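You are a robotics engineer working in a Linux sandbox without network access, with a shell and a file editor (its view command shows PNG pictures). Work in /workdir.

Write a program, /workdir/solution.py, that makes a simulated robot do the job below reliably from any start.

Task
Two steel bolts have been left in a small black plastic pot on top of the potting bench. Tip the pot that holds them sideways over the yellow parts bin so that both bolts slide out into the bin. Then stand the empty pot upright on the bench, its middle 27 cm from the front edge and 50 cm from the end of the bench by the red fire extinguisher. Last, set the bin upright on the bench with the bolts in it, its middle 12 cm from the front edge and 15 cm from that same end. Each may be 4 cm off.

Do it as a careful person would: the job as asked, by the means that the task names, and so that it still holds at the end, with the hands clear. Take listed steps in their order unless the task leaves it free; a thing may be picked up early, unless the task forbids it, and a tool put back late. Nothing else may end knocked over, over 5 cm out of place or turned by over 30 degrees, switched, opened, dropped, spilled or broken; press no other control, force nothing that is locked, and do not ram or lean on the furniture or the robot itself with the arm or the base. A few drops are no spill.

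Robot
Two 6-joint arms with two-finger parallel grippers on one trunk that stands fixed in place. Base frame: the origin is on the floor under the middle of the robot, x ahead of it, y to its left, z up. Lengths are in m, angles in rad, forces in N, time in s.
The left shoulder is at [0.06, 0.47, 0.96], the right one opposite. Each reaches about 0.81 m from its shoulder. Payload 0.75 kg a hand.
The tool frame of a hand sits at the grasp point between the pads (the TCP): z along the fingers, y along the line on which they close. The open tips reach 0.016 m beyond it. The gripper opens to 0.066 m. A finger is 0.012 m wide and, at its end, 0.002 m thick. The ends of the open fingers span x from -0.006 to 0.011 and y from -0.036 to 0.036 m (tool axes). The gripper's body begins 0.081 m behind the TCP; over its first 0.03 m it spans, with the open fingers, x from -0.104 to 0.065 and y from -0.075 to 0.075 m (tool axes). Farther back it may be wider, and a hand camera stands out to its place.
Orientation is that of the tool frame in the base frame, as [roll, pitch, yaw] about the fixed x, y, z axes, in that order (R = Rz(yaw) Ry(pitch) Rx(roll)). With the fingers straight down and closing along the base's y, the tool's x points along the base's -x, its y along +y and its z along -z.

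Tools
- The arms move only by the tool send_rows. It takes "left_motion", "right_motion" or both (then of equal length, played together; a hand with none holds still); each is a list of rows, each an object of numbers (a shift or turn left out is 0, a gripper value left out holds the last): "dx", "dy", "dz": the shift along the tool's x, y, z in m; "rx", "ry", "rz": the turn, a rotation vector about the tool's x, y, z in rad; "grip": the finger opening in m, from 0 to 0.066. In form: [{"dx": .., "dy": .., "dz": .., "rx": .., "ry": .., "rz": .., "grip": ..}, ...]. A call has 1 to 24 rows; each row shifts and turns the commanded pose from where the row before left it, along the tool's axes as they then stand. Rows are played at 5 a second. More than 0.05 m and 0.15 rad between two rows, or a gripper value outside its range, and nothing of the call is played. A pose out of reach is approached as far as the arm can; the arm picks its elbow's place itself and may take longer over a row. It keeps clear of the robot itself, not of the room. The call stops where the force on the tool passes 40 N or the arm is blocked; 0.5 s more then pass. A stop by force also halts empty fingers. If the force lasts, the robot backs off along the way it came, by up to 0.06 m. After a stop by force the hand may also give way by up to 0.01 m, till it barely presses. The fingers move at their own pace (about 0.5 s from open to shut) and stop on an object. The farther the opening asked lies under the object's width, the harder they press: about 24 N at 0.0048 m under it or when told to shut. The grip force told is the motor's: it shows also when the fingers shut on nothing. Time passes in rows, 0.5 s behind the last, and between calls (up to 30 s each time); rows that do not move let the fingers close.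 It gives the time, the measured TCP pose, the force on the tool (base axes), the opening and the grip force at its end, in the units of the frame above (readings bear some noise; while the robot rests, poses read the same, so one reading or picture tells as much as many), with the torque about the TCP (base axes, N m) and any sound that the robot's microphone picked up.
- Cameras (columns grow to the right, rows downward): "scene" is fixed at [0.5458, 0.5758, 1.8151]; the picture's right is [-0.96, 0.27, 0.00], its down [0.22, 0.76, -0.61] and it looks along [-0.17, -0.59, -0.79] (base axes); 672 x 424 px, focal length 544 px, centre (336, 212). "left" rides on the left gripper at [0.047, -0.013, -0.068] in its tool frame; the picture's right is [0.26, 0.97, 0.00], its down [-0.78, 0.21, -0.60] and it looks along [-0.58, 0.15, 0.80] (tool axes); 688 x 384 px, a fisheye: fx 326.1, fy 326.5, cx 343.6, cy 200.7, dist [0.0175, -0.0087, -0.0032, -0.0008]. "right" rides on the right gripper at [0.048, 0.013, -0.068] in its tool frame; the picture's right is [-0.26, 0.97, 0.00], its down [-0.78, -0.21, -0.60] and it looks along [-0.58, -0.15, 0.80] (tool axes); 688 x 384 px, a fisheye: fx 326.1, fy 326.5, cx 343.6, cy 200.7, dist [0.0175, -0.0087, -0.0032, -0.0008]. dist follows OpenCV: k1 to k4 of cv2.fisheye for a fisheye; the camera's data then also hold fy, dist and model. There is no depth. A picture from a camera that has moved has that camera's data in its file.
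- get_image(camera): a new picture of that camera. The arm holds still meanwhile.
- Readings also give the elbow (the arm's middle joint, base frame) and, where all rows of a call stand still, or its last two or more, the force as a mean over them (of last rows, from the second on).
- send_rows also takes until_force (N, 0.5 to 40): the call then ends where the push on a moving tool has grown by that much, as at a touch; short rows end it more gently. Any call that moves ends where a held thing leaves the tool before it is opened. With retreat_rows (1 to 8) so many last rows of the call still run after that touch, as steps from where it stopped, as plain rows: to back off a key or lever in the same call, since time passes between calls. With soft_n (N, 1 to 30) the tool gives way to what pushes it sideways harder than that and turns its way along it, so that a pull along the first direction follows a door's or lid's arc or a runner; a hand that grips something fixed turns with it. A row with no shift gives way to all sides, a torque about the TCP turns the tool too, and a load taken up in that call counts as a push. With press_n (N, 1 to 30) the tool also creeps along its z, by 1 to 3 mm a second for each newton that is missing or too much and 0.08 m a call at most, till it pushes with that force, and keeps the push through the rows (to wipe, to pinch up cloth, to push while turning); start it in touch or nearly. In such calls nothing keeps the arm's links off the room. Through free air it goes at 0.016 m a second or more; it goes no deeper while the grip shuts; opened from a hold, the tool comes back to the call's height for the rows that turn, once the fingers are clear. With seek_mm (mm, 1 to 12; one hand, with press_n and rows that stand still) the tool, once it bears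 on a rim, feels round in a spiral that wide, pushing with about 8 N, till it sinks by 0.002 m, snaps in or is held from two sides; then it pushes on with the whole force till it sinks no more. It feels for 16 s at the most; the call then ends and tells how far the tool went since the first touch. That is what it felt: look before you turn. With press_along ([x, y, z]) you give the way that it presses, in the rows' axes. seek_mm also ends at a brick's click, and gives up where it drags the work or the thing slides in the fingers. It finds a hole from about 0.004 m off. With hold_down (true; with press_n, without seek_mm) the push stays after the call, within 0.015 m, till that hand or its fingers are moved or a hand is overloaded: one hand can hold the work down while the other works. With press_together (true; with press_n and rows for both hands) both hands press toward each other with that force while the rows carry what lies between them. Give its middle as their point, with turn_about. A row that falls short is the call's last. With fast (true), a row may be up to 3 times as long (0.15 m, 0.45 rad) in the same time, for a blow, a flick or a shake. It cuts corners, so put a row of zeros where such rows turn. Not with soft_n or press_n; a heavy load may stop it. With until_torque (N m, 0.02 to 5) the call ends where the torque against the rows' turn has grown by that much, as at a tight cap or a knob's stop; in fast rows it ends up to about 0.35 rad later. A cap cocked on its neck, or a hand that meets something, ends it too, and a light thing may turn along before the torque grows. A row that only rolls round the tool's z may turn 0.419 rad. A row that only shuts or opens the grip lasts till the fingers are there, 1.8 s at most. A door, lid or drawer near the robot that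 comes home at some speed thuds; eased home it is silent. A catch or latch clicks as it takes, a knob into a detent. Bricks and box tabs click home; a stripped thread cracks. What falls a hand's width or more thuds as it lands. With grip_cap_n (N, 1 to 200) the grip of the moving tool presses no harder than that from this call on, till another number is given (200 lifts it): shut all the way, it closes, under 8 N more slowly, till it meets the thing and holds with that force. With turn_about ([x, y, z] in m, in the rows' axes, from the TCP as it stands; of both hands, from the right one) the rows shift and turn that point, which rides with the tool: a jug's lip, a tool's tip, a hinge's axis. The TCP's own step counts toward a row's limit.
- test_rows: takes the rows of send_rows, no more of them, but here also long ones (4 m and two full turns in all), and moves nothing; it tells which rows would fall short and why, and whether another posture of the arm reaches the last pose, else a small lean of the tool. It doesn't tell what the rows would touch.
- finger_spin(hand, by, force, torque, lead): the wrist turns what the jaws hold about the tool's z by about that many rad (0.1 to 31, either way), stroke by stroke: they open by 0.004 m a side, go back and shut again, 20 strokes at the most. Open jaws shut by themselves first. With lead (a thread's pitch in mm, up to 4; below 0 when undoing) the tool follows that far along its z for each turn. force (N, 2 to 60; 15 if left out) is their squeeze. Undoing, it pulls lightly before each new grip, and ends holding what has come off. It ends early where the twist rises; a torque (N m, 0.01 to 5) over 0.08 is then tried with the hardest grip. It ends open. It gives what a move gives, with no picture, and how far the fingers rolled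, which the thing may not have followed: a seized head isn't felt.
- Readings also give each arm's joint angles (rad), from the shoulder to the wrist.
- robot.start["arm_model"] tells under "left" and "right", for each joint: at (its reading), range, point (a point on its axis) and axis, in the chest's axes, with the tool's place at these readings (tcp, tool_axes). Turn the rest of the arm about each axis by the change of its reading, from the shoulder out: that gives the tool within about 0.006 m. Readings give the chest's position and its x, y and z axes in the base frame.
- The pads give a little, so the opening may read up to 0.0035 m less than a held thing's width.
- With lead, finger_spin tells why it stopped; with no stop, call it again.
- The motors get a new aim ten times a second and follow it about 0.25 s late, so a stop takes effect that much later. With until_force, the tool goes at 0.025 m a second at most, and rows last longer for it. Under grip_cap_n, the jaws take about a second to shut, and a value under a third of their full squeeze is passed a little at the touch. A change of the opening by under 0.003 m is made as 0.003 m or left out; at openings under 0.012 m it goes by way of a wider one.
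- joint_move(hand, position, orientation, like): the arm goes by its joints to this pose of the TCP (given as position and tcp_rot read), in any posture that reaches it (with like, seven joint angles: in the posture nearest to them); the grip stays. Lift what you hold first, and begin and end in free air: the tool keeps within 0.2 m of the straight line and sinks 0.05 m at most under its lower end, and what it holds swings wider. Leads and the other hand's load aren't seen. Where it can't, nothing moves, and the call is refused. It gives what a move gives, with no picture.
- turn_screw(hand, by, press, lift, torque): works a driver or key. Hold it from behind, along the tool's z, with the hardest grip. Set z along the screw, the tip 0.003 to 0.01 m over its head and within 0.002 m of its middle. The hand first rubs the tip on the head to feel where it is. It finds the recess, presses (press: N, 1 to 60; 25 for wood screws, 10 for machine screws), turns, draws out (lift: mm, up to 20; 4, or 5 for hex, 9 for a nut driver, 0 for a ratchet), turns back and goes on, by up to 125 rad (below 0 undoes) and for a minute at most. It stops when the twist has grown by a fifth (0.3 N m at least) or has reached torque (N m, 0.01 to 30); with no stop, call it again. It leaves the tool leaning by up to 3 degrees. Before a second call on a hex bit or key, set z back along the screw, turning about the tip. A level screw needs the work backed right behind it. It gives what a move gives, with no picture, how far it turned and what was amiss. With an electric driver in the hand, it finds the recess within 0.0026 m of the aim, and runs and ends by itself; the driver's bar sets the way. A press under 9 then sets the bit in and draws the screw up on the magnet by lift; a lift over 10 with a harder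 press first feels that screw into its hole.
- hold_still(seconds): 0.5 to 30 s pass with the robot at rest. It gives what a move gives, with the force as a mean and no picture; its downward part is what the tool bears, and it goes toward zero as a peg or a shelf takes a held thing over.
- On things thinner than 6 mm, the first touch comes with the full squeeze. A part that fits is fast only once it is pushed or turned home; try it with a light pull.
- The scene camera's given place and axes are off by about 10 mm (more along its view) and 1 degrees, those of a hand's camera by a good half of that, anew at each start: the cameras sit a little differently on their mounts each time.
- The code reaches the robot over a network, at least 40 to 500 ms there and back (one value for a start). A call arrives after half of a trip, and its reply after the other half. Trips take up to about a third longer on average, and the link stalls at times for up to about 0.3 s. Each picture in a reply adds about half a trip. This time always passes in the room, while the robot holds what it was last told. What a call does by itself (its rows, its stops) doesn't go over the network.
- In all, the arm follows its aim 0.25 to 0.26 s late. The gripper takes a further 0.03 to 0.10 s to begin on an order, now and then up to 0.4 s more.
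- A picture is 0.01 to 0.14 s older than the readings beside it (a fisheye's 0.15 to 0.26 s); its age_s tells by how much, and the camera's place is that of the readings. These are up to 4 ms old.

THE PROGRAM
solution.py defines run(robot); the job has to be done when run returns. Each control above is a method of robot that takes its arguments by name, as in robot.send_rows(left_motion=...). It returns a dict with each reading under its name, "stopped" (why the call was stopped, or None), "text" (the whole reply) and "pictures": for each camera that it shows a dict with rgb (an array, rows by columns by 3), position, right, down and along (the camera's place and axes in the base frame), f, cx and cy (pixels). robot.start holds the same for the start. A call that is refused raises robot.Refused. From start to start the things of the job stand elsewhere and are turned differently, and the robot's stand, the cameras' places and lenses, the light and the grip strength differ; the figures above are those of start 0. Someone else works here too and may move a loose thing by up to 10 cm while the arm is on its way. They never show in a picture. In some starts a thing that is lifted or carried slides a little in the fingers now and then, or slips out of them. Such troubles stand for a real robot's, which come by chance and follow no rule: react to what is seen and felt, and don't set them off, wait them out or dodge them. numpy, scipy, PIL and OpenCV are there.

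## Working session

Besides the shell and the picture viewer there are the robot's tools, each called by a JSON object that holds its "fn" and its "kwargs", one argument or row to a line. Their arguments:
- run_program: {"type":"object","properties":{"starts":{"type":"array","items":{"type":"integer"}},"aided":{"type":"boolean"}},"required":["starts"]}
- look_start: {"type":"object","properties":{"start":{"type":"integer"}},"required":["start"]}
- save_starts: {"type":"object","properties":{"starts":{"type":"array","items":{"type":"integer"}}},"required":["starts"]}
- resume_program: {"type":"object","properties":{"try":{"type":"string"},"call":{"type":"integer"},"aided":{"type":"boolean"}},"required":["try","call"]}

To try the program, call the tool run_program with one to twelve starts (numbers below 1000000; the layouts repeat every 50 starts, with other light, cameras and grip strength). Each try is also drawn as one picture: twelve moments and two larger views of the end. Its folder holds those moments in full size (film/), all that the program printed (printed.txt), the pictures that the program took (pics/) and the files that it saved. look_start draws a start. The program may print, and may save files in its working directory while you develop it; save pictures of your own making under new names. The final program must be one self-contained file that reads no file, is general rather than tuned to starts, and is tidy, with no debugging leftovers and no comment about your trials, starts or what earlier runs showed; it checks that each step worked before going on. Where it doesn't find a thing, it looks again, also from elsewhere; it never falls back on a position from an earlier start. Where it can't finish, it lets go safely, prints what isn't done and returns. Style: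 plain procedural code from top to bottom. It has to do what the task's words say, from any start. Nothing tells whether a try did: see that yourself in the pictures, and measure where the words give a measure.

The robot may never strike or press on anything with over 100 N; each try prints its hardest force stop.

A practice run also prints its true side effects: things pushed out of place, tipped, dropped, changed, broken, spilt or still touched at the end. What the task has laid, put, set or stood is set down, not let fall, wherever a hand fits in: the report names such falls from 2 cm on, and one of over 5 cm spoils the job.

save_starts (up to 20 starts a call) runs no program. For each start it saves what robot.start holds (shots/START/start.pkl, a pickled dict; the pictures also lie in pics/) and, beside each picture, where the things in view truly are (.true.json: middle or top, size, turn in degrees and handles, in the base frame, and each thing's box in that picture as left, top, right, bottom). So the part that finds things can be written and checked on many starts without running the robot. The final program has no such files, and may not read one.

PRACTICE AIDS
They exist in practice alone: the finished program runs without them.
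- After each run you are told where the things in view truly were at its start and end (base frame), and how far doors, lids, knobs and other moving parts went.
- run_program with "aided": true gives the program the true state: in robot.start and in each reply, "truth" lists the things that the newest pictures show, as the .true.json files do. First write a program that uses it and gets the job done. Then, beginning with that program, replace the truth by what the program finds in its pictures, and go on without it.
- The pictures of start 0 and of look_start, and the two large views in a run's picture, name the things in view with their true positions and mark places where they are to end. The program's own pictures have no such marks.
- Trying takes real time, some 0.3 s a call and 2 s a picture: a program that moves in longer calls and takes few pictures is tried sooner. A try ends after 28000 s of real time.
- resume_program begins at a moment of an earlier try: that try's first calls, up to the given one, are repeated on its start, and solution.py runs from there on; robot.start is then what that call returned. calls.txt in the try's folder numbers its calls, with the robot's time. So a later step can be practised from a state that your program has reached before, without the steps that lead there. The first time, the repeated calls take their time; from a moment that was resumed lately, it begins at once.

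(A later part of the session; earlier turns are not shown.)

```bash
mkdir -p /workdir/dev; cd /workdir/dev; cat > kin.py <<'E'
import numpy as np
from scipy.spatial.transform import Rotation
UP=np.array([0,0,1.])
def rot(axis,a):
    a=np.asarray(a,float); c,s=np.cos(a),np.sin(a); R=np.zeros(a.shape+(3,3))
    i,j={'x':(1,2),'y':(2,0),'z':(0,1)}[axis]; k=3-i-j
    R[...,k,k]=1;R[...,i,i]=c;R[...,j,j]=c;R[...,i,j]=-s;R[...,j,i]=s
    return R
def pose(R,p):
    R=np.asarray(R,float);p=np.asarray(p,float)
    T=np.zeros(np.broadcast_shapes(R.shape[:-2],p.shape[:-1])+(4,4));T[...,:3,:3]=R;T[...,:3,3]=p;T[...,3,3]=1;return T
def make_arm(start,hand):
    m=start['arm_model'][hand]; P=np.array(m['point']); at=np.array(m['at'])
    up=P[3]-P[1]; u=[0,1,3,4,5,6]
    head=np.sign(m['axis'][0][2])*at[0]
    return dict(hand=hand,shoulder=P[1]+start['chest position'],sign=np.sign(m['axis'][0][2]),upper=np.linalg.norm(up),
      bend=np.arctan2(up[0]*np.cos(head)+up[1]*np.sin(head),up[2])-at[1],fore=np.linalg.norm(P[5]-P[3]),palm=np.linalg.norm(np.array(m['tcp'])-P[5]),limits=np.array(m['range'])[u])
def fk(arm,q):
    q=np.asarray(q,float);s=arm['sign'];B=rot('z',s*q[...,0])
    e=arm['shoulder']+arm['upper']*(B@rot('y',q[...,1]+arm['bend']))[...,2]
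    F=B@rot('y',q[...,1]+q[...,2]); R=F@rot('z',s*q[...,3])@rot('y',q[...,4])@rot('z',s*q[...,5])
    return pose(R,e+arm['fore']*F[...,2]+arm['palm']*R[...,2])
def wrap(a): return (a+np.pi)%(2*np.pi)-np.pi
def ik(arm,T,flip=False):
    s=arm['sign'];w=T[...,:3,3]-arm['palm']*T[...,:3,2]-arm['shoulder'];a,b=arm['upper'],arm['fore']
    d=np.linalg.norm(w,axis=-1);head=np.arctan2(w[...,1],w[...,0]);line=np.arccos(w[...,2]/d)
    q2=line-np.arccos(np.clip((a*a+d*d-b*b)/(2*a*d),-1,1))-arm['bend']
    f=line+np.arccos(np.clip((b*b+d*d-a*a)/(2*b*d),-1,1))
    W=np.swapaxes(rot('z',head)@rot('y',f),-1,-2)@T[...,:3,:3]
    q5=np.arccos(np.clip(W[...,2,2],-1,1));q4=np.arctan2(W[...,1,2],W[...,0,2]);q6=np.arctan2(W[...,2,1],-W[...,2,0])
    if flip:q4,q5,q6=wrap(q4+np.pi),-q5,wrap(q6+np.pi)
    return np.stack([s*head,q2,f-q2,s*q4,q5,s*q6],-1),a+b-d
E
cat > study.py <<'E'
from kin import *
import pickle,json,itertools
np.set_printoptions(precision=2,suppress=True,linewidth=160)
st=pickle.load(open('../shots/1/start.pkl','rb'))
for h in('left','right'):
    arm=make_arm(st,h);print(arm);q=np.array(st[h+'_joint angles'])[[0,1,3,4,5,6]];T=fk(arm,q);print(T[:3,3]*1000,st[h+'_position'],Rotation.from_matrix(T[:3,:3]).as_euler('xyz'),st[h+'_tcp_rot'],ik(arm,T),q)
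arm=make_arm(st,'left')
def grip(side,beta,tau=0.1,depth=0.018):
    w=np.array([np.sin(tau),0,np.cos(tau)]);t=np.array([0,side,0.])
    z=-np.cos(beta)*w+np.sin(beta)*t;x=np.sin(beta)*w+np.cos(beta)*t
    return pose(np.stack([x,np.cross(z,x),z],1),np.array([0.048,0,0])-depth*w)
def margin(q,sl):
    lim=np.minimum(q-arm['limits'][:,0],arm['limits'][:,1]-q).min(-1)
    return np.minimum(np.minimum(lim,abs(q[...,4])-0.1),sl*15)
D=np.radians
for s in [0,2,3,6,11,15,20,31,34,45]:
    t=json.load(open(f'../shots/{s}/pics/000_scene.true.json'))['things']
    g=lambda n:[x for x in t if x['name']==n][0]
    p=np.array(g('nursery pot')['centre']);p[2]=0.973;b=np.array(g('parts bin')['centre'])
    tt=sum([json.load(open(f'../shots/{s}/pics/000_{c}.true.json'))['things'] for c in('left','right')],[])
    f=[x for x in t+tt if x['name']=='funnel'][0]['centre'];goal=np.array([f[0],f[1]-0.27,0.973])
    print('start',s,p,b,goal)
    for side,beta,flip in itertools.product((1,-1),(45,),(False,True)):
        G=grip(side,D(beta));out=[]
        offs=D(np.arange(-60,61,10))
        for c in(p,goal):
            h0=np.arctan2(*(c-arm['shoulder'])[[1,0]])
            T=pose(rot('z',h0+offs-side*np.pi/2),c)@G
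            m=margin(*ik(arm,T,flip));out.append(''.join('#' if v>0.3 else '+' if v>0.15 else '.' if v>0 else ' ' for v in m))
        h0=np.arctan2(*(b-arm['shoulder'])[[1,0]]);th=D(np.arange(0,131,10))
        for phi in(110,130,150,170):
            ph=side*D(phi);yaw=(h0+offs-side*np.pi/2)[:,None];R=rot('z',yaw+ph)@rot('y',th)@rot('z',-ph)
            lip=np.array([np.cos(ph),np.sin(ph),0])*0.05
            low=np.minimum(0,(R@(lip*0.72-[0,0,0.093]-lip))[...,2])
            L=np.stack([b[0]-0.02*np.cos(yaw+ph)+0*low,b[1]-0.02*np.sin(yaw+ph)+0*low,0.98-low],-1)
            q,sl=ik(arm,pose(R,L-R@lip)@G,flip);q=np.unwrap(q,axis=1)
            m=margin(q,sl).min(1);out.append(''.join('#' if v>0.3 else '+' if v>0.15 else '.' if v>0 else ' ' for v in m))
        print(f'{side:2d}',beta,int(flip),'|'.join(out))
E
python3 study.py
```

```text
{'hand': 'left', 'shoulder': array([0.06, 0.47, 0.96]), 'sign': np.float64(-1.0), 'upper': np.float64(0.30581442085029276), 'bend': np.float64(0.19602345305434898), 'fore': np.float64(0.30001721617267235), 'palm': np.float64(0.199710014771418), 'limits': array([[-3.05,  3.05],
       [-1.82,  1.22],
       [ 0.03,  3.11],
       [-3.05,  3.05],
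       [-1.83,  2.2 ],
       [-3.05,  3.05]])}
[ 293.13  200.09 1211.85] [0.2929, 0.2005, 1.2125] [ 3.13 -0.01  3.14] [3.133, -0.005, -3.142] (array([0.86, 0.17, 0.82, 0.  , 2.17, 0.86]), np.float64(0.028965420933223962)) [0.86 0.17 0.82 0.   2.17 0.86]
{'hand': 'right', 'shoulder': array([ 0.06, -0.47,  0.96]), 'sign': np.float64(1.0), 'upper': np.float64(0.30586706262688695), 'bend': np.float64(0.19587970565084514), 'fore': np.float64(0.30003693106016127), 'palm': np.float64(0.19970363041266925), 'limits': array([[-3.05,  3.05],
       [-1.82,  1.22],
       [ 0.03,  3.11],
       [-3.05,  3.05],
       [-1.83,  2.2 ],
       [-3.05,  3.05]])}
[ 301.25 -469.9  1158.29] [0.3009, -0.4699, 1.1583] [-3.14 -0.01  3.14] [3.141, -0.005, 3.14] (array([ 0.  , -0.34,  1.58,  0.  ,  1.9 ,  0.  ]), np.float64(0.13996408387809517)) [ 0.   -0.34  1.58  0.    1.9   0.  ]
start 0 [0.49 0.2  0.97] [ 0.48 -0.07  0.92] [0.6  0.17 0.97]
 1 45 0 ####+ +######|#####.+####  |             |             |             |             
 1 45 1 ####+ +######|####+ +####  |             |             |             |             
-1 45 0 ######+ +####|  ####+.#####|             |             |             |             
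-1 45 1 ######+ +####|  ####+ +####|             |             |             |             
start 2 [0.41 0.13 0.97] [ 0.42 -0.04  0.92] [0.55 0.12 0.97]
 1 45 0 ####+ +######|#####.+####+ |             |             |        .    |             
 1 45 1 ####+.+######|##### +####+ |             |             |             |             
-1 45 0 ######+ +####| +####+.#####|             |             |    .        |             
-1 45 1 ######+.+####| +####+ #####|             |             |             |             Traceback (most recent call last):
  File "/workdir/dev/study.py", line 21, in <module>
    f=[x for x in t+tt if x['name']=='funnel'][0]['centre'];goal=np.array([f[0],f[1]-0.27,0.973])
      ~~~~~~~~~~~~~~~~~~~~~~~~~~~~~~~~~~~~~~~~^^^
IndexError: list index out of range
```

```bash
cd /workdir/dev; cat > study2.py <<'E'
from kin import *
import pickle,json,itertools
np.set_printoptions(precision=0,suppress=True,linewidth=160)
st=pickle.load(open('../shots/1/start.pkl','rb'))
arm=make_arm(st,'left')
def grip(side,beta,up=1,tau=0.1,depth=0.018):
    w=np.array([np.sin(tau),0,np.cos(tau)]);t=np.array([0,side,0.])
    z=-np.cos(beta)*w+np.sin(beta)*t;x=up*(np.sin(beta)*w+np.cos(beta)*t)
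    return pose(np.stack([x,np.cross(z,x),z],1),np.array([0.048,0,0])-depth*w)
D=np.radians
for b in ([0.41,0.04],[0.48,-0.075]):
  b=np.array(b)
  side=-1;G=grip(side,D(45));h0=np.arctan2(*(b-arm['shoulder'][:2])[[1,0]]);th=D(np.arange(0,131,26))
  for off,phi in itertools.product((-40,-20,20,40),(120,160)):
            ph=side*D(phi);yaw=(h0+D(off)-side*np.pi/2);R=rot('z',yaw+ph)@rot('y',th)@rot('z',-ph)
            lip=np.array([np.cos(ph),np.sin(ph),0])*0.05
            low=np.minimum(0,(R@(lip*0.72-[0,0,0.093]-lip))[...,2])
            L=np.stack([b[0]-0.02*np.cos(yaw+ph)+0*low,b[1]-0.02*np.sin(yaw+ph)+0*low,0.98-low],-1)
            q,sl=ik(arm,pose(R,L-R@lip)@G);q=np.unwrap(q,axis=0)
            print(off,phi,'q4',np.degrees(q[:,3]),'q5',np.degrees(q[:,4]),'q6',np.degrees(q[:,5]),'slack',sl.min().round(3))
E
python3 study2.py
```

```text
-40 120 q4 [ 43.  14. -13. -41. -67. -91.] q5 [ 77.  86. 100. 108. 111. 111.] q6 [114. 124. 126. 121. 115. 108.] slack -0.04
-40 160 q4 [  41.   22.   -3.  -59. -107. -130.] q5 [84. 67. 43. 29. 44. 68.] q6 [123. 114. 117. 157. 189. 195.] slack 0.009
-20 120 q4 [ 40.   7. -18. -43. -68. -93.] q5 [ 55.  74. 100. 119. 125. 127.] q6 [125. 145. 147. 136. 124. 108.] slack -0.093
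-20 160 q4 [  38.    8.  -27.  -65.  -91. -111.] q5 [59. 53. 48. 52. 66. 80.] q6 [129. 137. 152. 172. 179. 178.] slack 0.074
20 120 q4 [ -14.  -14.  -20.  -34.  -59. -101.] q5 [ 33.  73. 112. 140. 153. 157.] q6 [-152. -161. -171. -188. -213. -256.] slack -0.154
20 160 q4 [  -6.  -30.  -47.  -63.  -84. -105.] q5 [ 33.  59.  81.  97. 108. 107.] q6 [-164. -159. -166. -178. -204. -227.] slack -0.012
40 120 q4 [ -41.  -21.  -17.  -20.  -35. -119.] q5 [ 49.  82. 121. 148. 165. 170.] q6 [-109. -135. -150. -163. -184. -273.] slack -0.159
40 160 q4 [ -37.  -38.  -48.  -70.  -90. -108.] q5 [ 44.  75. 101. 123. 125. 122.] q6 [-117. -135. -153. -189. -210. -231.] slack -0.071
-40 120 q4 [ 40.  13. -14. -40. -65. -90.] q5 [ 88.  95. 100. 104. 107. 108.] q6 [130. 130. 127. 123. 117. 110.] slack -0.167
-40 160 q4 [  39.   19.   -3.  -35.  -88. -125.] q5 [86. 78. 67. 44. 39. 53.] q6 [130. 122. 118. 128. 163. 181.] slack -0.108
-20 120 q4 [ 30.   5. -18. -42. -66. -92.] q5 [ 72.  94. 106. 115. 123. 125.] q6 [146. 150. 146. 138. 126. 110.] slack -0.222
-20 160 q4 [  30.    5.  -21.  -49.  -75. -103.] q5 [77. 76. 72. 67. 66. 66.] q6 [148. 143. 140. 141. 142. 147.] slack -0.041
20 120 q4 [-12. -14. -21. -32. -55. -98.] q5 [ 42.  99. 120. 137. 151. 156.] q6 [-154. -167. -175. -186. -210. -253.] slack -0.287
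20 160 q4 [  -7.  -26.  -46.  -66.  -85. -104.] q5 [ 45.  79.  96. 102. 105. 104.] q6 [-162. -170. -184. -195. -210. -225.] slack -0.139
40 120 q4 [ -35.  -21.  -18.  -19.  -30. -114.] q5 [ 55. 106. 126. 144. 163. 171.] q6 [-119. -145. -153. -161. -179. -268.] slack -0.292
40 160 q4 [ -31.  -37.  -51.  -68.  -88. -107.] q5 [ 53.  97. 111. 119. 123. 120.] q6 [-125. -154. -169. -186. -208. -229.] slack -0.2
```

```bash
cd /workdir/dev; cat > study2.py <<'E'
from kin import *
import pickle,json,itertools
np.set_printoptions(precision=0,suppress=True,linewidth=200)
st=pickle.load(open('../shots/1/start.pkl','rb'))
arm=make_arm(st,'left')
def grip(side,beta,up=1,tau=0.1,depth=0.018):
    w=np.array([np.sin(tau),0,np.cos(tau)]);t=np.array([0,side,0.])
    z=-np.cos(beta)*w+np.sin(beta)*t;x=up*(np.sin(beta)*w+np.cos(beta)*t)
    return pose(np.stack([x,np.cross(z,x),z],1),np.array([0.048,0,0])-depth*w)
D=np.radians
def margin(q,sl):
    lim=np.minimum(q-arm['limits'][:,0],arm['limits'][:,1]-q).min(-1)
    return np.minimum(np.minimum(lim,abs(q[...,4])-0.1),sl*15)
th=D(np.arange(0,131,10))
for b in ([0.40,0.05],[0.48,-0.02],[0.48,-0.10]):
  b=np.array(b);h0=np.arctan2(*(b-arm['shoulder'][:2])[[1,0]]);print(b)
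  for side,phi in itertools.product((1,-1),(90,120,150,180)):
      G=grip(side,D(45));ph=side*D(phi);res=[]
      for h1,h2 in itertools.product(range(-60,61,10),range(-60,61,10)):
            R=rot('y',th)@rot('z',-ph);z=R@G[:3,2]
            yaw=h0+D(np.linspace(h1,h2,len(th)))-np.arctan2(z[:,1],z[:,0]);R=rot('z',yaw)@R
            lip=np.array([np.cos(ph),np.sin(ph),0])*0.05
            low=np.minimum(0,(R@(lip*0.72-[0,0,0.093]-lip))[...,2])
            L=np.stack([b[0]-0.02*np.cos(yaw)+0*low,b[1]-0.02*np.sin(yaw)+0*low,0.98-low],-1)
            q,sl=ik(arm,pose(R,L-R@lip)@G);q=np.unwrap(q,axis=0)
            res.append((margin(q,sl).min(),h1,h2,q,sl,np.degrees(wrap(yaw[-1]-h0))))
      res.sort(key=lambda r:-r[0]);m,h1,h2,q,sl,y=res[0]
      print(side,phi,f'm {m:.2f} n {sum(r[0]>0.15 for r in res)}',h1,h2,'q4',np.degrees(q[::4,3]),'q5',np.degrees(q[::4,4]),'q6',np.degrees(q[::4,5]),'slack',sl.min().round(3),'pourdir',round(y))
E
python3 study2.py
```

```text
[0. 0.]
1 90 m 0.03 n 0 -10 50 q4 [ 13.  -1. -18. -91.] q5 [33. 88. 53. 57.] q6 [154. 147.  34. 114.] slack 0.002 pourdir -126
1 120 m -0.00 n 0 0 -60 q4 [-16.   3.  30.  82.] q5 [34. 87. 63. 73.] q6 [-165. -134.  -96. -134.] slack -0.0 pourdir 103
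1 150 m 0.34 n 10 10 30 q4 [ -31.  -17.  -47. -124.] q5 [43. 72. 36. 51.] q6 [-142.  -97.  -20.   85.] slack 0.022 pourdir 174
1 180 m 0.62 n 32 20 40 q4 [ -35.  -41.  -94. -126.] q5 [54. 55. 47. 78.] q6 [-135.  -82.    7.   68.] slack 0.041 pourdir 170
-1 90 m 0.03 n 0 10 -50 q4 [-13.   1.  18.  91.] q5 [33. 88. 53. 57.] q6 [-154. -147.  -34. -114.] slack 0.002 pourdir 126
-1 120 m -0.00 n 0 0 60 q4 [ 16.  -3. -30. -82.] q5 [34. 87. 63. 73.] q6 [165. 134.  96. 134.] slack -0.0 pourdir -103
-1 150 m 0.34 n 10 -10 -30 q4 [ 31.  17.  47. 124.] q5 [43. 72. 36. 51.] q6 [142.  97.  20. -85.] slack 0.022 pourdir -174
-1 180 m 0.62 n 32 -20 -40 q4 [ 35.  41.  94. 126.] q5 [54. 55. 47. 78.] q6 [135.  82.  -7. -68.] slack 0.041 pourdir -170
[ 0. -0.]
1 90 m -1.29 n 0 -10 60 q4 [ 12.  -2. -19. -80.] q5 [ 38. 113.  76.  66.] q6 [156. 150.  34.  98.] slack -0.086 pourdir -116
1 120 m -1.39 n 0 0 -60 q4 [-11.   3.  26.  74.] q5 [ 39. 101.  81.  76.] q6 [-173. -134.  -85. -103.] slack -0.092 pourdir 103
1 150 m -0.25 n 0 0 -60 q4 [-13.   7.  44.  90.] q5 [43. 82. 56. 73.] q6 [-169. -137. -133. -145.] slack -0.017 pourdir 84
1 180 m 0.14 n 0 -60 -40 q4 [ 44.  48.  84. 121.] q5 [73. 67. 57. 69.] q6 [ 95. 158. 163. 162.] slack 0.041 pourdir 90
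-1 90 m -1.29 n 0 10 -60 q4 [-12.   2.  19.  80.] q5 [ 38. 113.  76.  66.] q6 [-156. -150.  -34.  -98.] slack -0.086 pourdir 116
-1 120 m -1.39 n 0 0 60 q4 [ 11.  -3. -26. -74.] q5 [ 39. 101.  81.  76.] q6 [173. 134.  85. 103.] slack -0.092 pourdir -103
-1 150 m -0.25 n 0 0 60 q4 [ 13.  -7. -44. -90.] q5 [43. 82. 56. 73.] q6 [169. 137. 133. 145.] slack -0.017 pourdir -84
-1 180 m 0.14 n 0 60 40 q4 [ -44.  -48.  -84. -121.] q5 [73. 67. 57. 69.] q6 [ -95. -158. -163. -162.] slack 0.041 pourdir -90
[ 0. -0.]
1 90 m -2.03 n 0 0 60 q4 [ -5.  -2. -21. -74.] q5 [ 45. 110.  82.  69.] q6 [178. 158.  37.  82.] slack -0.135 pourdir -116
1 120 m -2.09 n 0 -60 -60 q4 [43. 15. 36. 75.] q5 [ 94. 107.  90.  78.] q6 [106. 183. 254. 255.] slack -0.14 pourdir 103
1 150 m -0.99 n 0 -30 -60 q4 [27. 21. 47. 87.] q5 [52. 86. 73. 74.] q6 [132. 201. 227. 227.] slack -0.066 pourdir 84
1 180 m -0.27 n 0 -60 -30 q4 [ 42.  42.  75. 126.] q5 [81. 78. 50. 55.] q6 [104. 175. 180. 162.] slack -0.013 pourdir 100
-1 90 m -2.03 n 0 0 -60 q4 [ 5.  2. 21. 74.] q5 [ 45. 110.  82.  69.] q6 [-178. -158.  -37.  -82.] slack -0.135 pourdir 116
-1 120 m -2.09 n 0 60 60 q4 [-43. -15. -36. -75.] q5 [ 94. 107.  90.  78.] q6 [-106. -183. -254. -255.] slack -0.14 pourdir -103
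-1 150 m -0.99 n 0 30 60 q4 [-27. -21. -47. -87.] q5 [52. 86. 73. 74.] q6 [-132. -201. -227. -227.] slack -0.066 pourdir -84
-1 180 m -0.27 n 0 60 30 q4 [ -42.  -42.  -75. -126.] q5 [81. 78. 50. 55.] q6 [-104. -175. -180. -162.] slack -0.013 pourdir -100
```

```bash
cd /workdir/dev; cat > study2.py <<'E'
from kin import *
import pickle,json,itertools
np.set_printoptions(precision=0,suppress=True,linewidth=200)
st=pickle.load(open('../shots/1/start.pkl','rb'))
arm=make_arm(st,'left')
def grip(side,beta,up=1,tau=0.1,depth=0.018):
    w=np.array([np.sin(tau),0,np.cos(tau)]);t=np.array([0,side,0.])
    z=-np.cos(beta)*w+np.sin(beta)*t;x=up*(np.sin(beta)*w+np.cos(beta)*t)
    return pose(np.stack([x,np.cross(z,x),z],1),np.array([0.048,0,0])-depth*w)
D=np.radians
def margin(q,sl):
    lim=np.minimum(q-arm['limits'][:,0],arm['limits'][:,1]-q).min(-1)
    return np.minimum(np.minimum(lim,abs(q[...,4])-0.1),sl*15)
th=D(np.arange(70,131,10))
print('heading offsets -60..60; columns: bins')
for side,flip,phi in itertools.product((1,),(0,1),(90,120,140,160,180,200)):
  out=[]
  for b in ([0.37,0.04],[0.49,0.12],[0.48,-0.02],[0.48,-0.10],[0.46,-0.16]):
      b=np.array(b);h0=np.arctan2(*(b-arm['shoulder'][:2])[[1,0]])
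      G=grip(side,D(45));ph=side*D(phi);res=[]
      for h in range(-60,61,10):
            R=rot('y',th)@rot('z',-ph);z=R@G[:3,2]
            yaw=h0+D(h)-np.arctan2(z[:,1],z[:,0]);R=rot('z',yaw)@R
            lip=np.array([np.cos(ph),np.sin(ph),0])*0.05
            low=np.minimum(0,(R@(lip*0.72-[0,0,0.093]-lip))[...,2])
            L=np.stack([b[0]-0.02*np.cos(yaw)+0*low,b[1]-0.02*np.sin(yaw)+0*low,0.98-low],-1)
            q,sl=ik(arm,pose(R,L-R@lip)@G,flip);q=np.unwrap(q,axis=0)
            res.append(margin(q,sl).min())
      out.append(''.join('#' if v>0.3 else '+' if v>0.15 else '.' if v>0 else ' ' for v in res))
  print(f'{side:2d} flip {flip} phi {phi:3d}','|'.join(out))
E
python3 study2.py
```

```text
heading offsets -60..60; columns: bins
 1 flip 0 phi  90   .+#+..+####|    .+..+####|             |             |             
 1 flip 0 phi 120 ####+  .+####|..+++  .++...|             |             |             
 1 flip 0 phi 140 #+.    .#####|#++.   .###+.|             |             |             
 1 flip 0 phi 160        .#####|       .####+|.+.    +.    |             |             
 1 flip 0 phi 180 .+##+. .#####|.+##+. .#####|  ..   .#+   |             |             
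 1 flip 0 phi 200 #####. .#####|+####. .#####| +###. .+#+  |  .++. ..    |    .        
 1 flip 1 phi  90   .+..  ..++#|    ..  ..+++|             |             |             
 1 flip 1 phi 120 ##++..      .|..++..       |             |             |             
 1 flip 1 phi 140 ####+.       |####+.       |             |             |             
 1 flip 1 phi 160 +###+.       |+####.       |.+###.       |             |             
 1 flip 1 phi 180 .+##+.       |++##+.       |.+##+.       |  .++.       |             
 1 flip 1 phi 200  ...++++     |...+++++     |.+###++      |  .++.       |    ..       
```

```bash
cd /workdir/dev; cat > gv.py <<'E'
from kin import *
import pickle,cv2
ims=[]
for s,h in[(31,'right'),(15,'left'),(12,'right'),(34,'right'),(6,'left'),(1,'left')]:
    st=pickle.load(open(f'../shots/{s}/start.pkl','rb'));c=st['pictures']['scene']
    R=Rotation.from_euler('xyz',st[h+'_tcp_rot']).as_matrix();p=np.array(st[h+'_position'])
    def pr(P):
        d=np.array(P)@R.T+p-c['position'];return np.stack([d@c['right'],d@c['down']],-1)/(d@c['along'])[...,None]*c['f']+[c['cx'],c['cy']]
    u=pr([0,0,-0.09]);k=2.0
    M=np.array([[k,0,220-k*u[0]],[0,k,220-k*u[1]]]);im=cv2.warpAffine((255*(c['rgb'][...,::-1]/255)**0.55).astype(np.uint8),M,(440,440),flags=cv2.INTER_CUBIC)
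    f=lambda P:np.int32(pr(P)*k+M[:,2])
    cv2.polylines(im,[f([[-.104,-.075,-.081],[.065,-.075,-.081],[.065,.075,-.081],[-.104,.075,-.081]])],True,(0,255,0),1)
    cv2.polylines(im,[f([[0,0,0],[0,0,-.2]])],False,(0,0,255),1)
    cv2.polylines(im,[f([[0,-.033,0.016],[0,.033,0.016]])],False,(0,0,255),1)
    ims.append(im)
cv2.imwrite('/tmp/g.png',np.vstack([np.hstack(ims[:3]),np.hstack(ims[3:])]))
E
python3 gv.py
```

```text
(no output)
```

View /tmp/g.png

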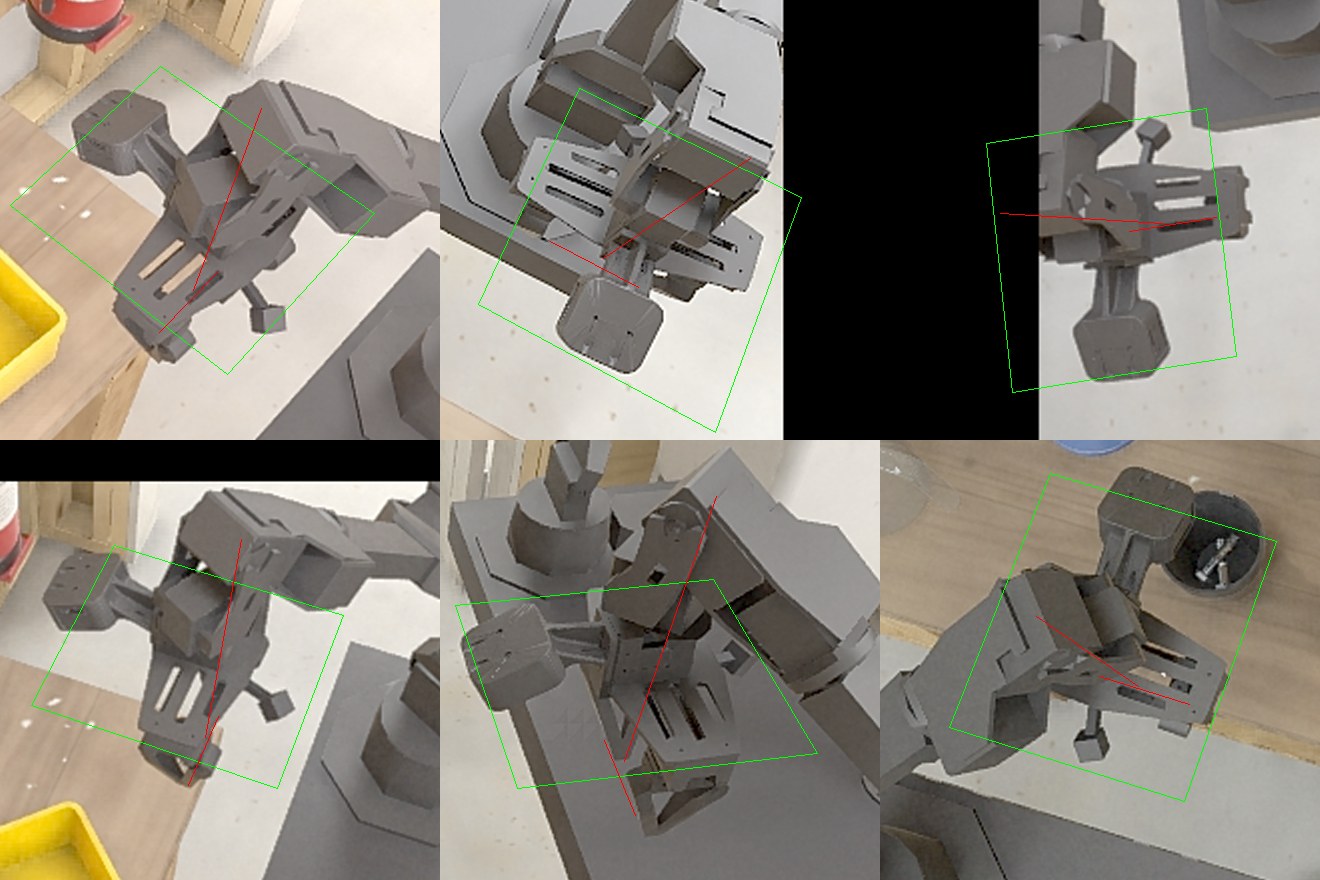

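```bash
cd /workdir/dev; cat > exp1.py <<'E'
D=np.radians
np.set_printoptions(precision=3,suppress=True,linewidth=200)
def tool(r,h): return pose(Rotation.from_euler('xyz',r[h+'_tcp_rot']).as_matrix(),r[h+'_position'])
def joints(r,h): return np.array(r[h+'_joint angles'])[[0,1,3,4,5,6]]
def diff(A,B): return B[:3,3]-A[:3,3],np.degrees(Rotation.from_matrix(B[:3,:3]@A[:3,:3].T).as_rotvec())
def follow(bot,h,poses,step=0.04,turn=0.13,grip=None,tag='',**kw):
    rows=[];cur=bot['aim'][h]
    for T in poses:
        rv=Rotation.from_matrix(cur[:3,:3].T@T[:3,:3]).as_rotvec();d=T[:3,3]-cur[:3,3]
        n=max(1,int(np.ceil(max(np.linalg.norm(d)/step,np.linalg.norm(rv)/turn))))
        R=cur[:3,:3]
        for i in range(n):
            row=dict(zip(('dx','dy','dz','rx','ry','rz'),map(float,np.r_[R.T@d/n,rv/n])))
            if grip is not None: row['grip']=grip
            rows.append(row);R=R@Rotation.from_rotvec(rv/n).as_matrix()
        cur=T
    for i in range(0,len(rows),24):
        r=bot['robot'].send_rows(**{h+'_motion':rows[i:i+24]},**kw);bot['now']=r
        if r['stopped']: break
    print(tag,len(rows),'t',r['clock'],'err',*diff(cur,tool(r,h)),'F',r[h+'_contact_force'],'w',r[h+'_gripper_width'],r[h+'_gripper_force'],r['stopped'],[ (k,r[k]) for k in r if not k.startswith(('left_','right_','chest','truth','pic','text','clock','stopped','left joints','right joints'))])
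    bot['aim'][h]=tool(r,h) if r['stopped'] else cur
    return r
def jpath(arm,q0,q1):
    T=fk(arm,np.linspace(q0,q1,200))
    d=np.linalg.norm(np.diff(T[:,:3,3],axis=0),axis=1)/0.035;a=Rotation.from_matrix(np.swapaxes(T[:-1,:3,:3],1,2)@T[1:,:3,:3]).magnitude()/0.12
    s=np.r_[0,np.cumsum(np.maximum(d,a))];n=max(1,int(np.ceil(s[-1])))
    u=np.interp(np.linspace(0,s[-1],n+1)[1:],s,np.linspace(0,1,200))
    return fk(arm,q0+u[:,None]*(q1-q0))
def grip(side,beta,up=1,tau=0.1,depth=0.018):
    w=np.array([np.sin(tau),0,np.cos(tau)]);t=np.array([0,side,0.])
    z=-np.cos(beta)*w+np.sin(beta)*t;x=up*(np.sin(beta)*w+np.cos(beta)*t)
    return pose(np.stack([x,np.cross(z,x),z],1),np.array([0.048,0,0])-depth*w)
def up(T,d): return pose(T[:3,:3],T[:3,3]+[0,0,d])
def tell(r,tag):
    for x in r['truth']:
        if x['name'] in('nursery pot','medium hex bolt'): print('    ',tag,x['name'],x['centre'],x.get('yaw'),x.get('tilt'),x.get('foot_top_z'))
def run(robot):
    st=robot.start;arm=make_arm(st,'left');h='left'
    bot=dict(robot=robot,now=st,aim={k:tool(st,k) for k in('left','right')})
    g=lambda r,n:[x for x in r['truth'] if x['name']==n][0]
    p=np.array(g(st,'nursery pot')['centre']);p[2]=0.973;b=np.array(g(st,'parts bin')['centre'])
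    side=1;G=grip(side,D(45));h0=np.arctan2(*(p-arm['shoulder'])[[1,0]])
    P=pose(rot('z',h0+D(25)-side*np.pi/2),p);T=P@G
    follow(bot,h,jpath(arm,joints(st,h),ik(arm,up(T,0.15))[0]),tag='hover');robot.get_image(camera=h)
    follow(bot,h,[up(T,0.07)],step=0.02,tag='pre');robot.get_image(camera=h)
    follow(bot,h,[T],step=0.015,tag='down');robot.get_image(camera=h)
    r=follow(bot,h,[T],grip=0.0,tag='shut');tell(robot.get_image(camera=h),'shut')
    r=follow(bot,h,[up(T,0.04)],step=0.015,tag='lift');tell(robot.get_image(camera=h),'lift')
    r=follow(bot,h,[up(T,0.11)],step=0.025,tag='lift');robot.get_image(camera='scene')
    th=D(np.arange(70,136,5));ph=side*D(170);h0=np.arctan2(*(b-arm['shoulder'])[[1,0]])
    R=rot('y',th)@rot('z',-ph);z=R@G[:3,2];yaw=h0+D(30)-np.arctan2(z[:,1],z[:,0]);R=rot('z',yaw)@R
    lip=np.array([np.cos(ph),np.sin(ph),0])*0.05
    low=np.minimum(0,(R@(lip*0.72-[0,0,0.093]-lip))[...,2])
    L=np.stack([b[0]-0.02*np.cos(yaw),b[1]-0.02*np.sin(yaw),0.985-low],-1);PP=pose(R,L-R@lip);TT=PP@G
    print('yaw',np.degrees(yaw),'lip',L[8])
    q0=joints(r,h);q1=ik(arm,TT[0])[0];print(np.degrees(ik(arm,TT)[0][::4]))
    r=follow(bot,h,jpath(arm,q0,q1),tag='over');tell(robot.get_image(camera=h),'70');robot.get_image(camera='scene')
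    for i in range(1,len(th)):
        r=follow(bot,h,[TT[i]],turn=0.05,tag=f'tilt {np.degrees(th[i]):.0f}')
        if i>=3: tell(robot.get_image(camera=h),(PP[i]@[0,0,-0.047,1])[:3])
    robot.get_image(camera='scene')
    r=follow(bot,h,TT[::-1],tag='back')
    r=follow(bot,h,jpath(arm,joints(r,h),q0),tag='upright');tell(robot.get_image(camera=h),'up')
    r=follow(bot,h,[up(T,0.025)],tag='low')
    r=follow(bot,h,[up(T,-0.02)],step=0.005,until_force=5,tag='touch');print(r[h+'_position'],T[:3,3]);tell(robot.get_image(camera=h),'touch')
    for i in range(2): follow(bot,h,[bot['aim'][h]],tag='still')
    r=follow(bot,h,[bot['aim'][h]],grip=0.05,tag='open')
    r=follow(bot,h,[up(T,0.1)],step=0.02,tag='away');tell(robot.get_image(camera=h),'end')
E
cat kin.py exp1.py > ../solution.py
```

```text
(no output)
```

{"fn": "run_program", "kwargs": {
  "starts": [2],
  "aided": true
}}

```text
start 2: the program ran to its end; ended at 47 s after 52 calls; force stops 0; side effects: none; picture: runs/006_start2/film.png
truly, at the start (base frame, m): nursery pot middle [0.412, 0.132, 0.926], turned 0.0 degrees; parts bin middle [0.421, -0.037, 0.917], turned 4.0 degrees; medium hex bolt middle [0.411, 0.135, 0.893], turned 26.0 degrees; medium hex bolt middle [0.416, 0.14, 0.902], turned -24.0 degrees; potting bench top top [0.58, 0.67, 0.88], turned 0.0 degrees; measuring jug middle [0.39, 0.55, 0.952], turned -90.0 degrees; funnel middle [0.55, 0.39, 0.942], turned 0.0 degrees; clay pot middle [0.38, 0.75, 0.927], turned 0.0 degrees; plant food cap middle [0.67, 0.53, 1.038], turned -90.0 degrees; plant food bottle middle [0.67, 0.53, 0.955], turned -90.0 degrees
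truly, at the end (base frame, m): nursery pot middle [0.414, 0.127, 0.927], turned -5.0 degrees; parts bin middle [0.387, -0.027, 0.931], turned -21.0 degrees; carrot seed packet middle [0.66, 0.128, 0.881], its own corners [[0.602, 0.167, 0.88], [0.603, 0.087, 0.88], [0.718, 0.089, 0.88], [0.717, 0.169, 0.88]], 100% lying open; lettuce seed packet middle [0.664, 0.016, 0.881], its own corners [[0.609, 0.06, 0.88], [0.604, -0.02, 0.88], [0.719, -0.027, 0.88], [0.724, 0.053, 0.88]], 100% lying open; tomato seed packet middle [0.666, 0.245, 0.881], its own corners [[0.612, 0.289, 0.88], [0.606, 0.209, 0.88], [0.721, 0.201, 0.88], [0.726, 0.281, 0.88]], 100% lying open; funnel middle [0.55, 0.39, 0.942], turned 0.0 degrees; used paint brush middle [0.715, -0.15, 0.887], turned 0.0 degrees
4, 0.994]
     [ 0.439 -0.081  1.048] medium hex bolt [0.42, -0.08, 0.968] -56.0 138 [0.951, 0.984]
tilt 115 2 t 28.1 err [ 0.001 -0.007 -0.034] [ 3.152  1.538 -0.488] F [8.6, -21.0, -8.2] w 0.0046 30.2 None []
     [ 0.436 -0.075  1.05 ] nursery pot [0.427, -0.093, 1.008] 13.0 102 [0.931, 1.085]
     [ 0.436 -0.075  1.05 ] medium hex bolt [0.423, -0.044, 0.949] -82.0 132 [0.923, 0.975]
     [ 0.436 -0.075  1.05 ] medium hex bolt [0.403, -0.026, 0.913] -80.0 128 [0.885, 0.941]
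tilt 120 2 t 29.2 err [ 0.001 -0.007 -0.025] [ 2.628  0.939 -0.144] F [7.3, -16.3, -5.4] w 0.0046 30.3 None []
     [ 0.434 -0.07   1.052] nursery pot [0.425, -0.088, 1.019] 10.0 108 [0.939, 1.098]
tilt 125 2 t 30.3 err [ 0.001 -0.005 -0.019] [ 1.918  0.871 -0.103] F [5.0, -13.6, -3.8] w 0.0048 29.6 None []
     [ 0.431 -0.065  1.053] nursery pot [0.424, -0.082, 1.027] 6.0 115 [0.945, 1.109]
tilt 130 2 t 31.4 err [ 0.001 -0.003 -0.007] [ 1.238  0.317 -0.009] F [3.2, -7.2, 2.4] w 0.0048 30.0 None []
     [ 0.429 -0.059  1.054] nursery pot [0.422, -0.076, 1.04] 3.0 120 [0.957, 1.123]
tilt 135 2 t 32.7 err [ 0.001 -0.002 -0.002] [ 0.781  0.086 -0.178] F [1.0, -2.5, 4.4] w 0.0048 29.8 None []
     [ 0.427 -0.054  1.054] nursery pot [0.421, -0.069, 1.046] -1.0 126 [0.963, 1.129]
back 14 t 36.3 err [-0.002 -0.003 -0.009] [ 1.351 -0.093 -0.274] F [-11.8, 28.3, -8.5] w 0.0046 30.0 None []
upright 14 t 39.7 err [ 0.    -0.004 -0.019] [1.913 0.486 0.049] F [8.5, -17.8, -0.9] w 0.0048 30.3 None []
     up nursery pot [0.411, 0.12, 0.986] -1.0 9 [0.93, 1.042]
low 2 t 40.8 err [ 0.001  0.    -0.003] [ 0.785 -0.209  0.414] F [5.1, -9.8, 3.5] w 0.0048 30.7 None []
touch 10 t 42.3 err [0.001 0.003 0.037] [ 0.359 -0.451  0.879] F [-2.5, 7.9, -4.7] w 0.005 30.5 stopped in row 4 (left hand): the force on the tool changed by as much as was asked; the commanded pose now lies on the row's line, as far along as the tool got []
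[0.3982, 0.0914, 0.972] [0.397 0.088 0.955]
     touch nursery pot [0.41, 0.125, 0.935] 0.0 5 [0.884, 0.987]
still 1 t 43.2 err [-0.001 -0.001  0.   ] [ 0.621  0.471 -0.784] F [-2.6, 6.7, -4.1] w 0.005 29.6 None []
still 1 t 43.9 err [-0.001 -0.001  0.   ] [ 0.67   0.574 -0.841] F [-3.0, 5.7, -3.8] w 0.005 29.8 None []
open 1 t 45.1 err [-0.001 -0.001  0.001] [ 0.621  0.471 -0.784] F [-0.7, 0.3, -1.2] w 0.05 0.1 None []
away 5 t 46.7 err [-0.001 -0.004 -0.014] [ 2.174  1.204 -1.01 ] F [0.8, 0.2, -9.1] w 0.05 0.1 None []
     end nursery pot [0.414, 0.127, 0.927] -5.0 0 [0.88, 0.973]
```

```bash
cd /workdir; head -42 runs/006_start2/printed.txt | cut -c1-170 | sed 's/medium hex //; s/nursery //' | grep -v bolt; cat > dev/mont.py <<'E'
import sys,glob,cv2,numpy as np
# usage: mont.py out cols scale files...
out,cols,k=sys.argv[1],int(sys.argv[2]),float(sys.argv[3]);ims=[]
for f in sys.argv[4:]:
    im=cv2.imread(f);c=np.zeros((424,688,3),np.uint8);c[:im.shape[0],:im.shape[1]]=im[:424,:688]
    c=cv2.resize(c,None,fx=k,fy=k,interpolation=cv2.INTER_AREA);cv2.putText(c,f.split('/')[-1][:-4],(3,14),0,0.5,(0,255,255),1);ims.append(c)
while len(ims)%cols: ims.append(ims[0]*0)
cv2.imwrite(out,np.vstack([np.hstack(ims[i:i+cols]) for i in range(0,len(ims),cols)]))
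E
ls runs/006_start2/pics/*.png | xargs -n1 basename | tr '\n' ' '; python3 dev/mont.py /tmp/a.png 3 0.75 $(ls runs/006_start2/pics/*.png | sed -n '4,11p;14p;18p;23p;25p')
```

```text
hover 30 t 7.2 err [-0.001  0.003 -0.004] [0.691 0.467 0.565] F [-8.7, 14.3, -5.8] w 0.066 0.0 None []
pre 4 t 8.7 err [0.    0.    0.004] [ 0.097 -0.144  0.171] F [0.6, -1.7, 6.7] w 0.066 0.0 None []
down 5 t 10.4 err [ 0.002 -0.002  0.011] [-0.723 -0.779  0.085] F [-0.6, -2.0, 11.3] w 0.0658 0.0 None []
shut 1 t 11.9 err [ 0.003 -0.002  0.008] [-0.216 -1.2   -0.237] F [-0.4, -2.9, 10.0] w 0.0052 29.9 None []
     shut pot [0.411, 0.124, 0.932] -1.0 11 [0.873, 0.991]
lift 3 t 13.2 err [-0.     0.002 -0.025] [2.311 1.156 0.294] F [0.9, -0.5, -11.5] w 0.0048 29.8 None []
     lift pot [0.409, 0.126, 0.936] -2.0 6 [0.883, 0.99]
lift 3 t 14.5 err [ 0.001 -0.002 -0.028] [2.894 1.185 0.133] F [1.1, -0.5, -11.3] w 0.0048 29.6 None []
yaw [106.477 108.079 109.395 110.446 111.248 111.816 112.157 112.279 112.182 111.866 111.325 110.55  109.529 108.244] lip [ 0.429 -0.056  0.985]
[[  65.741   42.185   42.254  -50.89    50.322  -43.749]
 [  66.005   31.736   70.766  -87.486   40.559    9.443]
 [  66.071   28.045   87.19  -119.403   49.417   54.795]
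 [  64.992   29.989   97.197 -137.792   66.847   86.985]]
over 13 t 18.0 err [ 0.     0.001 -0.012] [ 1.674  0.242 -0.009] F [-10.0, 24.8, -6.9] w 0.0048 29.4 None []
     70 pot [0.439, -0.125, 1.022] 31.0 61 [0.941, 1.104]
tilt 75 2 t 19.4 err [ 0.004 -0.005 -0.042] [3.675 1.472 0.404] F [13.9, -32.3, 0.4] w 0.0048 30.0 None []
tilt 80 2 t 20.4 err [ 0.004 -0.005 -0.04 ] [3.617 1.266 0.408] F [12.4, -28.7, -0.9] w 0.0048 29.5 None []
tilt 85 2 t 21.3 err [ 0.004 -0.005 -0.039] [3.8   1.315 0.204] F [12.3, -26.6, -0.2] w 0.0048 30.6 None []
     [ 0.446 -0.104  1.031] pot [0.439, -0.117, 0.987] 29.0 72 [0.908, 1.067]
tilt 90 2 t 22.4 err [ 0.005 -0.005 -0.038] [3.629 1.364 0.111] F [11.2, -24.6, -0.3] w 0.0048 30.2 None []
     [ 0.445 -0.099  1.035] pot [0.438, -0.114, 0.991] 27.0 76 [0.914, 1.068]
tilt 95 2 t 23.5 err [ 0.004 -0.006 -0.037] [3.619 1.332 0.082] F [10.9, -23.3, -0.1] w 0.0048 30.2 None []
     [ 0.444 -0.095  1.039] pot [0.436, -0.11, 0.994] 25.0 81 [0.919, 1.069]
tilt 100 2 t 24.6 err [ 0.004 -0.006 -0.037] [3.333 1.255 0.122] F [11.6, -23.8, 0.0] w 0.0048 29.6 None []
     [ 0.443 -0.09   1.042] pot [0.434, -0.106, 0.997] 23.0 86 [0.925, 1.069]
tilt 105 2 t 25.7 err [ 0.004 -0.006 -0.035] [ 3.18   1.232 -0.136] F [9.6, -21.9, -5.9] w 0.0048 29.5 None []
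     [ 0.441 -0.086  1.045] pot [0.433, -0.103, 1.002] 19.0 92 [0.931, 1.072]
000_left.png 000_right.png 000_scene.png 004_left.png 006_left.png 008_left.png 011_left.png 013_left.png 015_scene.png 017_left.png 018_scene.png 022_left.png 024_left.png 027_left.png 029_left.png 031_left.png 033_left.png 035_left.png 038_left.png 040_left.png 042_left.png 044_left.png 045_scene.png 049_left.png 052_left.png 058_left.png 
```

View /tmp/a.png

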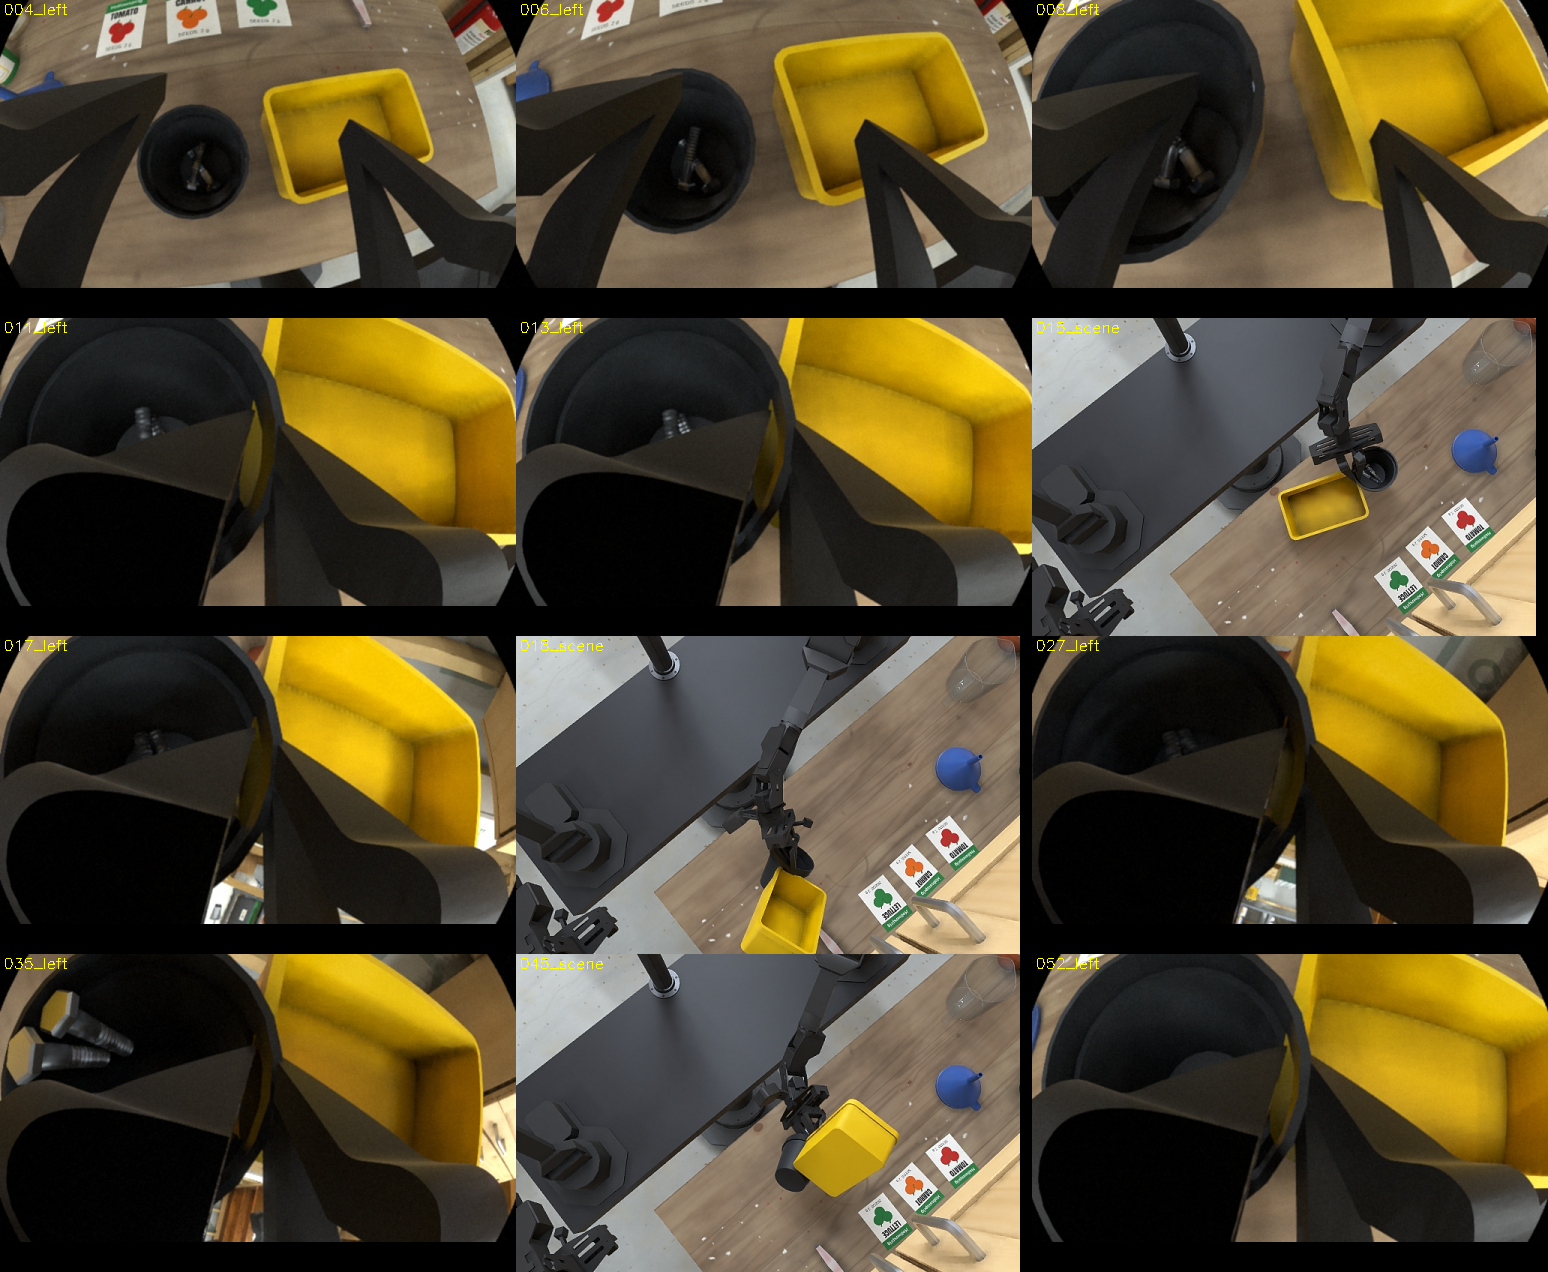

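```bash
cd /workdir/dev; cat > data.py <<'E'
import pickle,json,numpy as np
def load(s):
    st=pickle.load(open(f'/workdir/shots/{s}/start.pkl','rb'))
    t={}
    for c in('scene','left','right'):
        for x in json.load(open(f'/workdir/shots/{s}/pics/000_{c}.true.json'))['things']: t.setdefault(x['name'],x)
    if 'potting bench top' in t: b=t['potting bench top']['top'];corner=np.array([b[0]-.3,b[1]-1.05])
    elif 'funnel' in t: corner=np.array(t['funnel']['centre'][:2])-[.27,.77]
    elif 'measuring jug' in t: corner=np.array(t['measuring jug']['centre'][:2])-[.11,.93]
    else: corner=None
    return st,t,corner
E
cat > rect.py <<'E'
from data import *
import cv2
ims=[]
print([s for s in range(50) if load(s)[2] is None])
for s in [0,2,4,12,27,33,36,43]:
    st,t,c=load(s);cam=st['pictures']['scene']
    X,Y=np.meshgrid(c[0]+np.arange(0.45,-0.1,-0.0016),c[1]+np.arange(0.68,-0.12,-0.0016),indexing='ij')
    d=np.stack([X,Y,0*X+0.88],-1)-cam['position'];z=d@cam['along']
    im=cv2.remap(cam['rgb'],np.float32(d@cam['right']/z*cam['f']+cam['cx']),np.float32(d@cam['down']/z*cam['f']+cam['cy']),cv2.INTER_CUBIC)[...,::-1].copy()
    px=lambda p:(int(round((c[1]+0.68-p[1])/0.0016)),int(round((c[0]+0.45-p[0])/0.0016)))
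    cv2.line(im,px(c),px(c+[0,.3]),(0,255,0));cv2.line(im,px(c),px(c+[.3,0]),(0,255,0))
    p=np.array(t['nursery pot']['centre']);k=(cam['position'][2]-.88)/(cam['position'][2]-.973);pp=cam['position'][:2]+(p[:2]-cam['position'][:2])*k
    cv2.circle(im,px(pp),int(0.05*k/0.0016),(0,255,0));ims.append(im)
cv2.imwrite('/tmp/a.png',np.vstack([np.hstack(ims[:4]),np.hstack(ims[4:])]))
E
python3 rect.py
```

```text
[3, 6, 18, 20, 25, 29, 32, 48]
```

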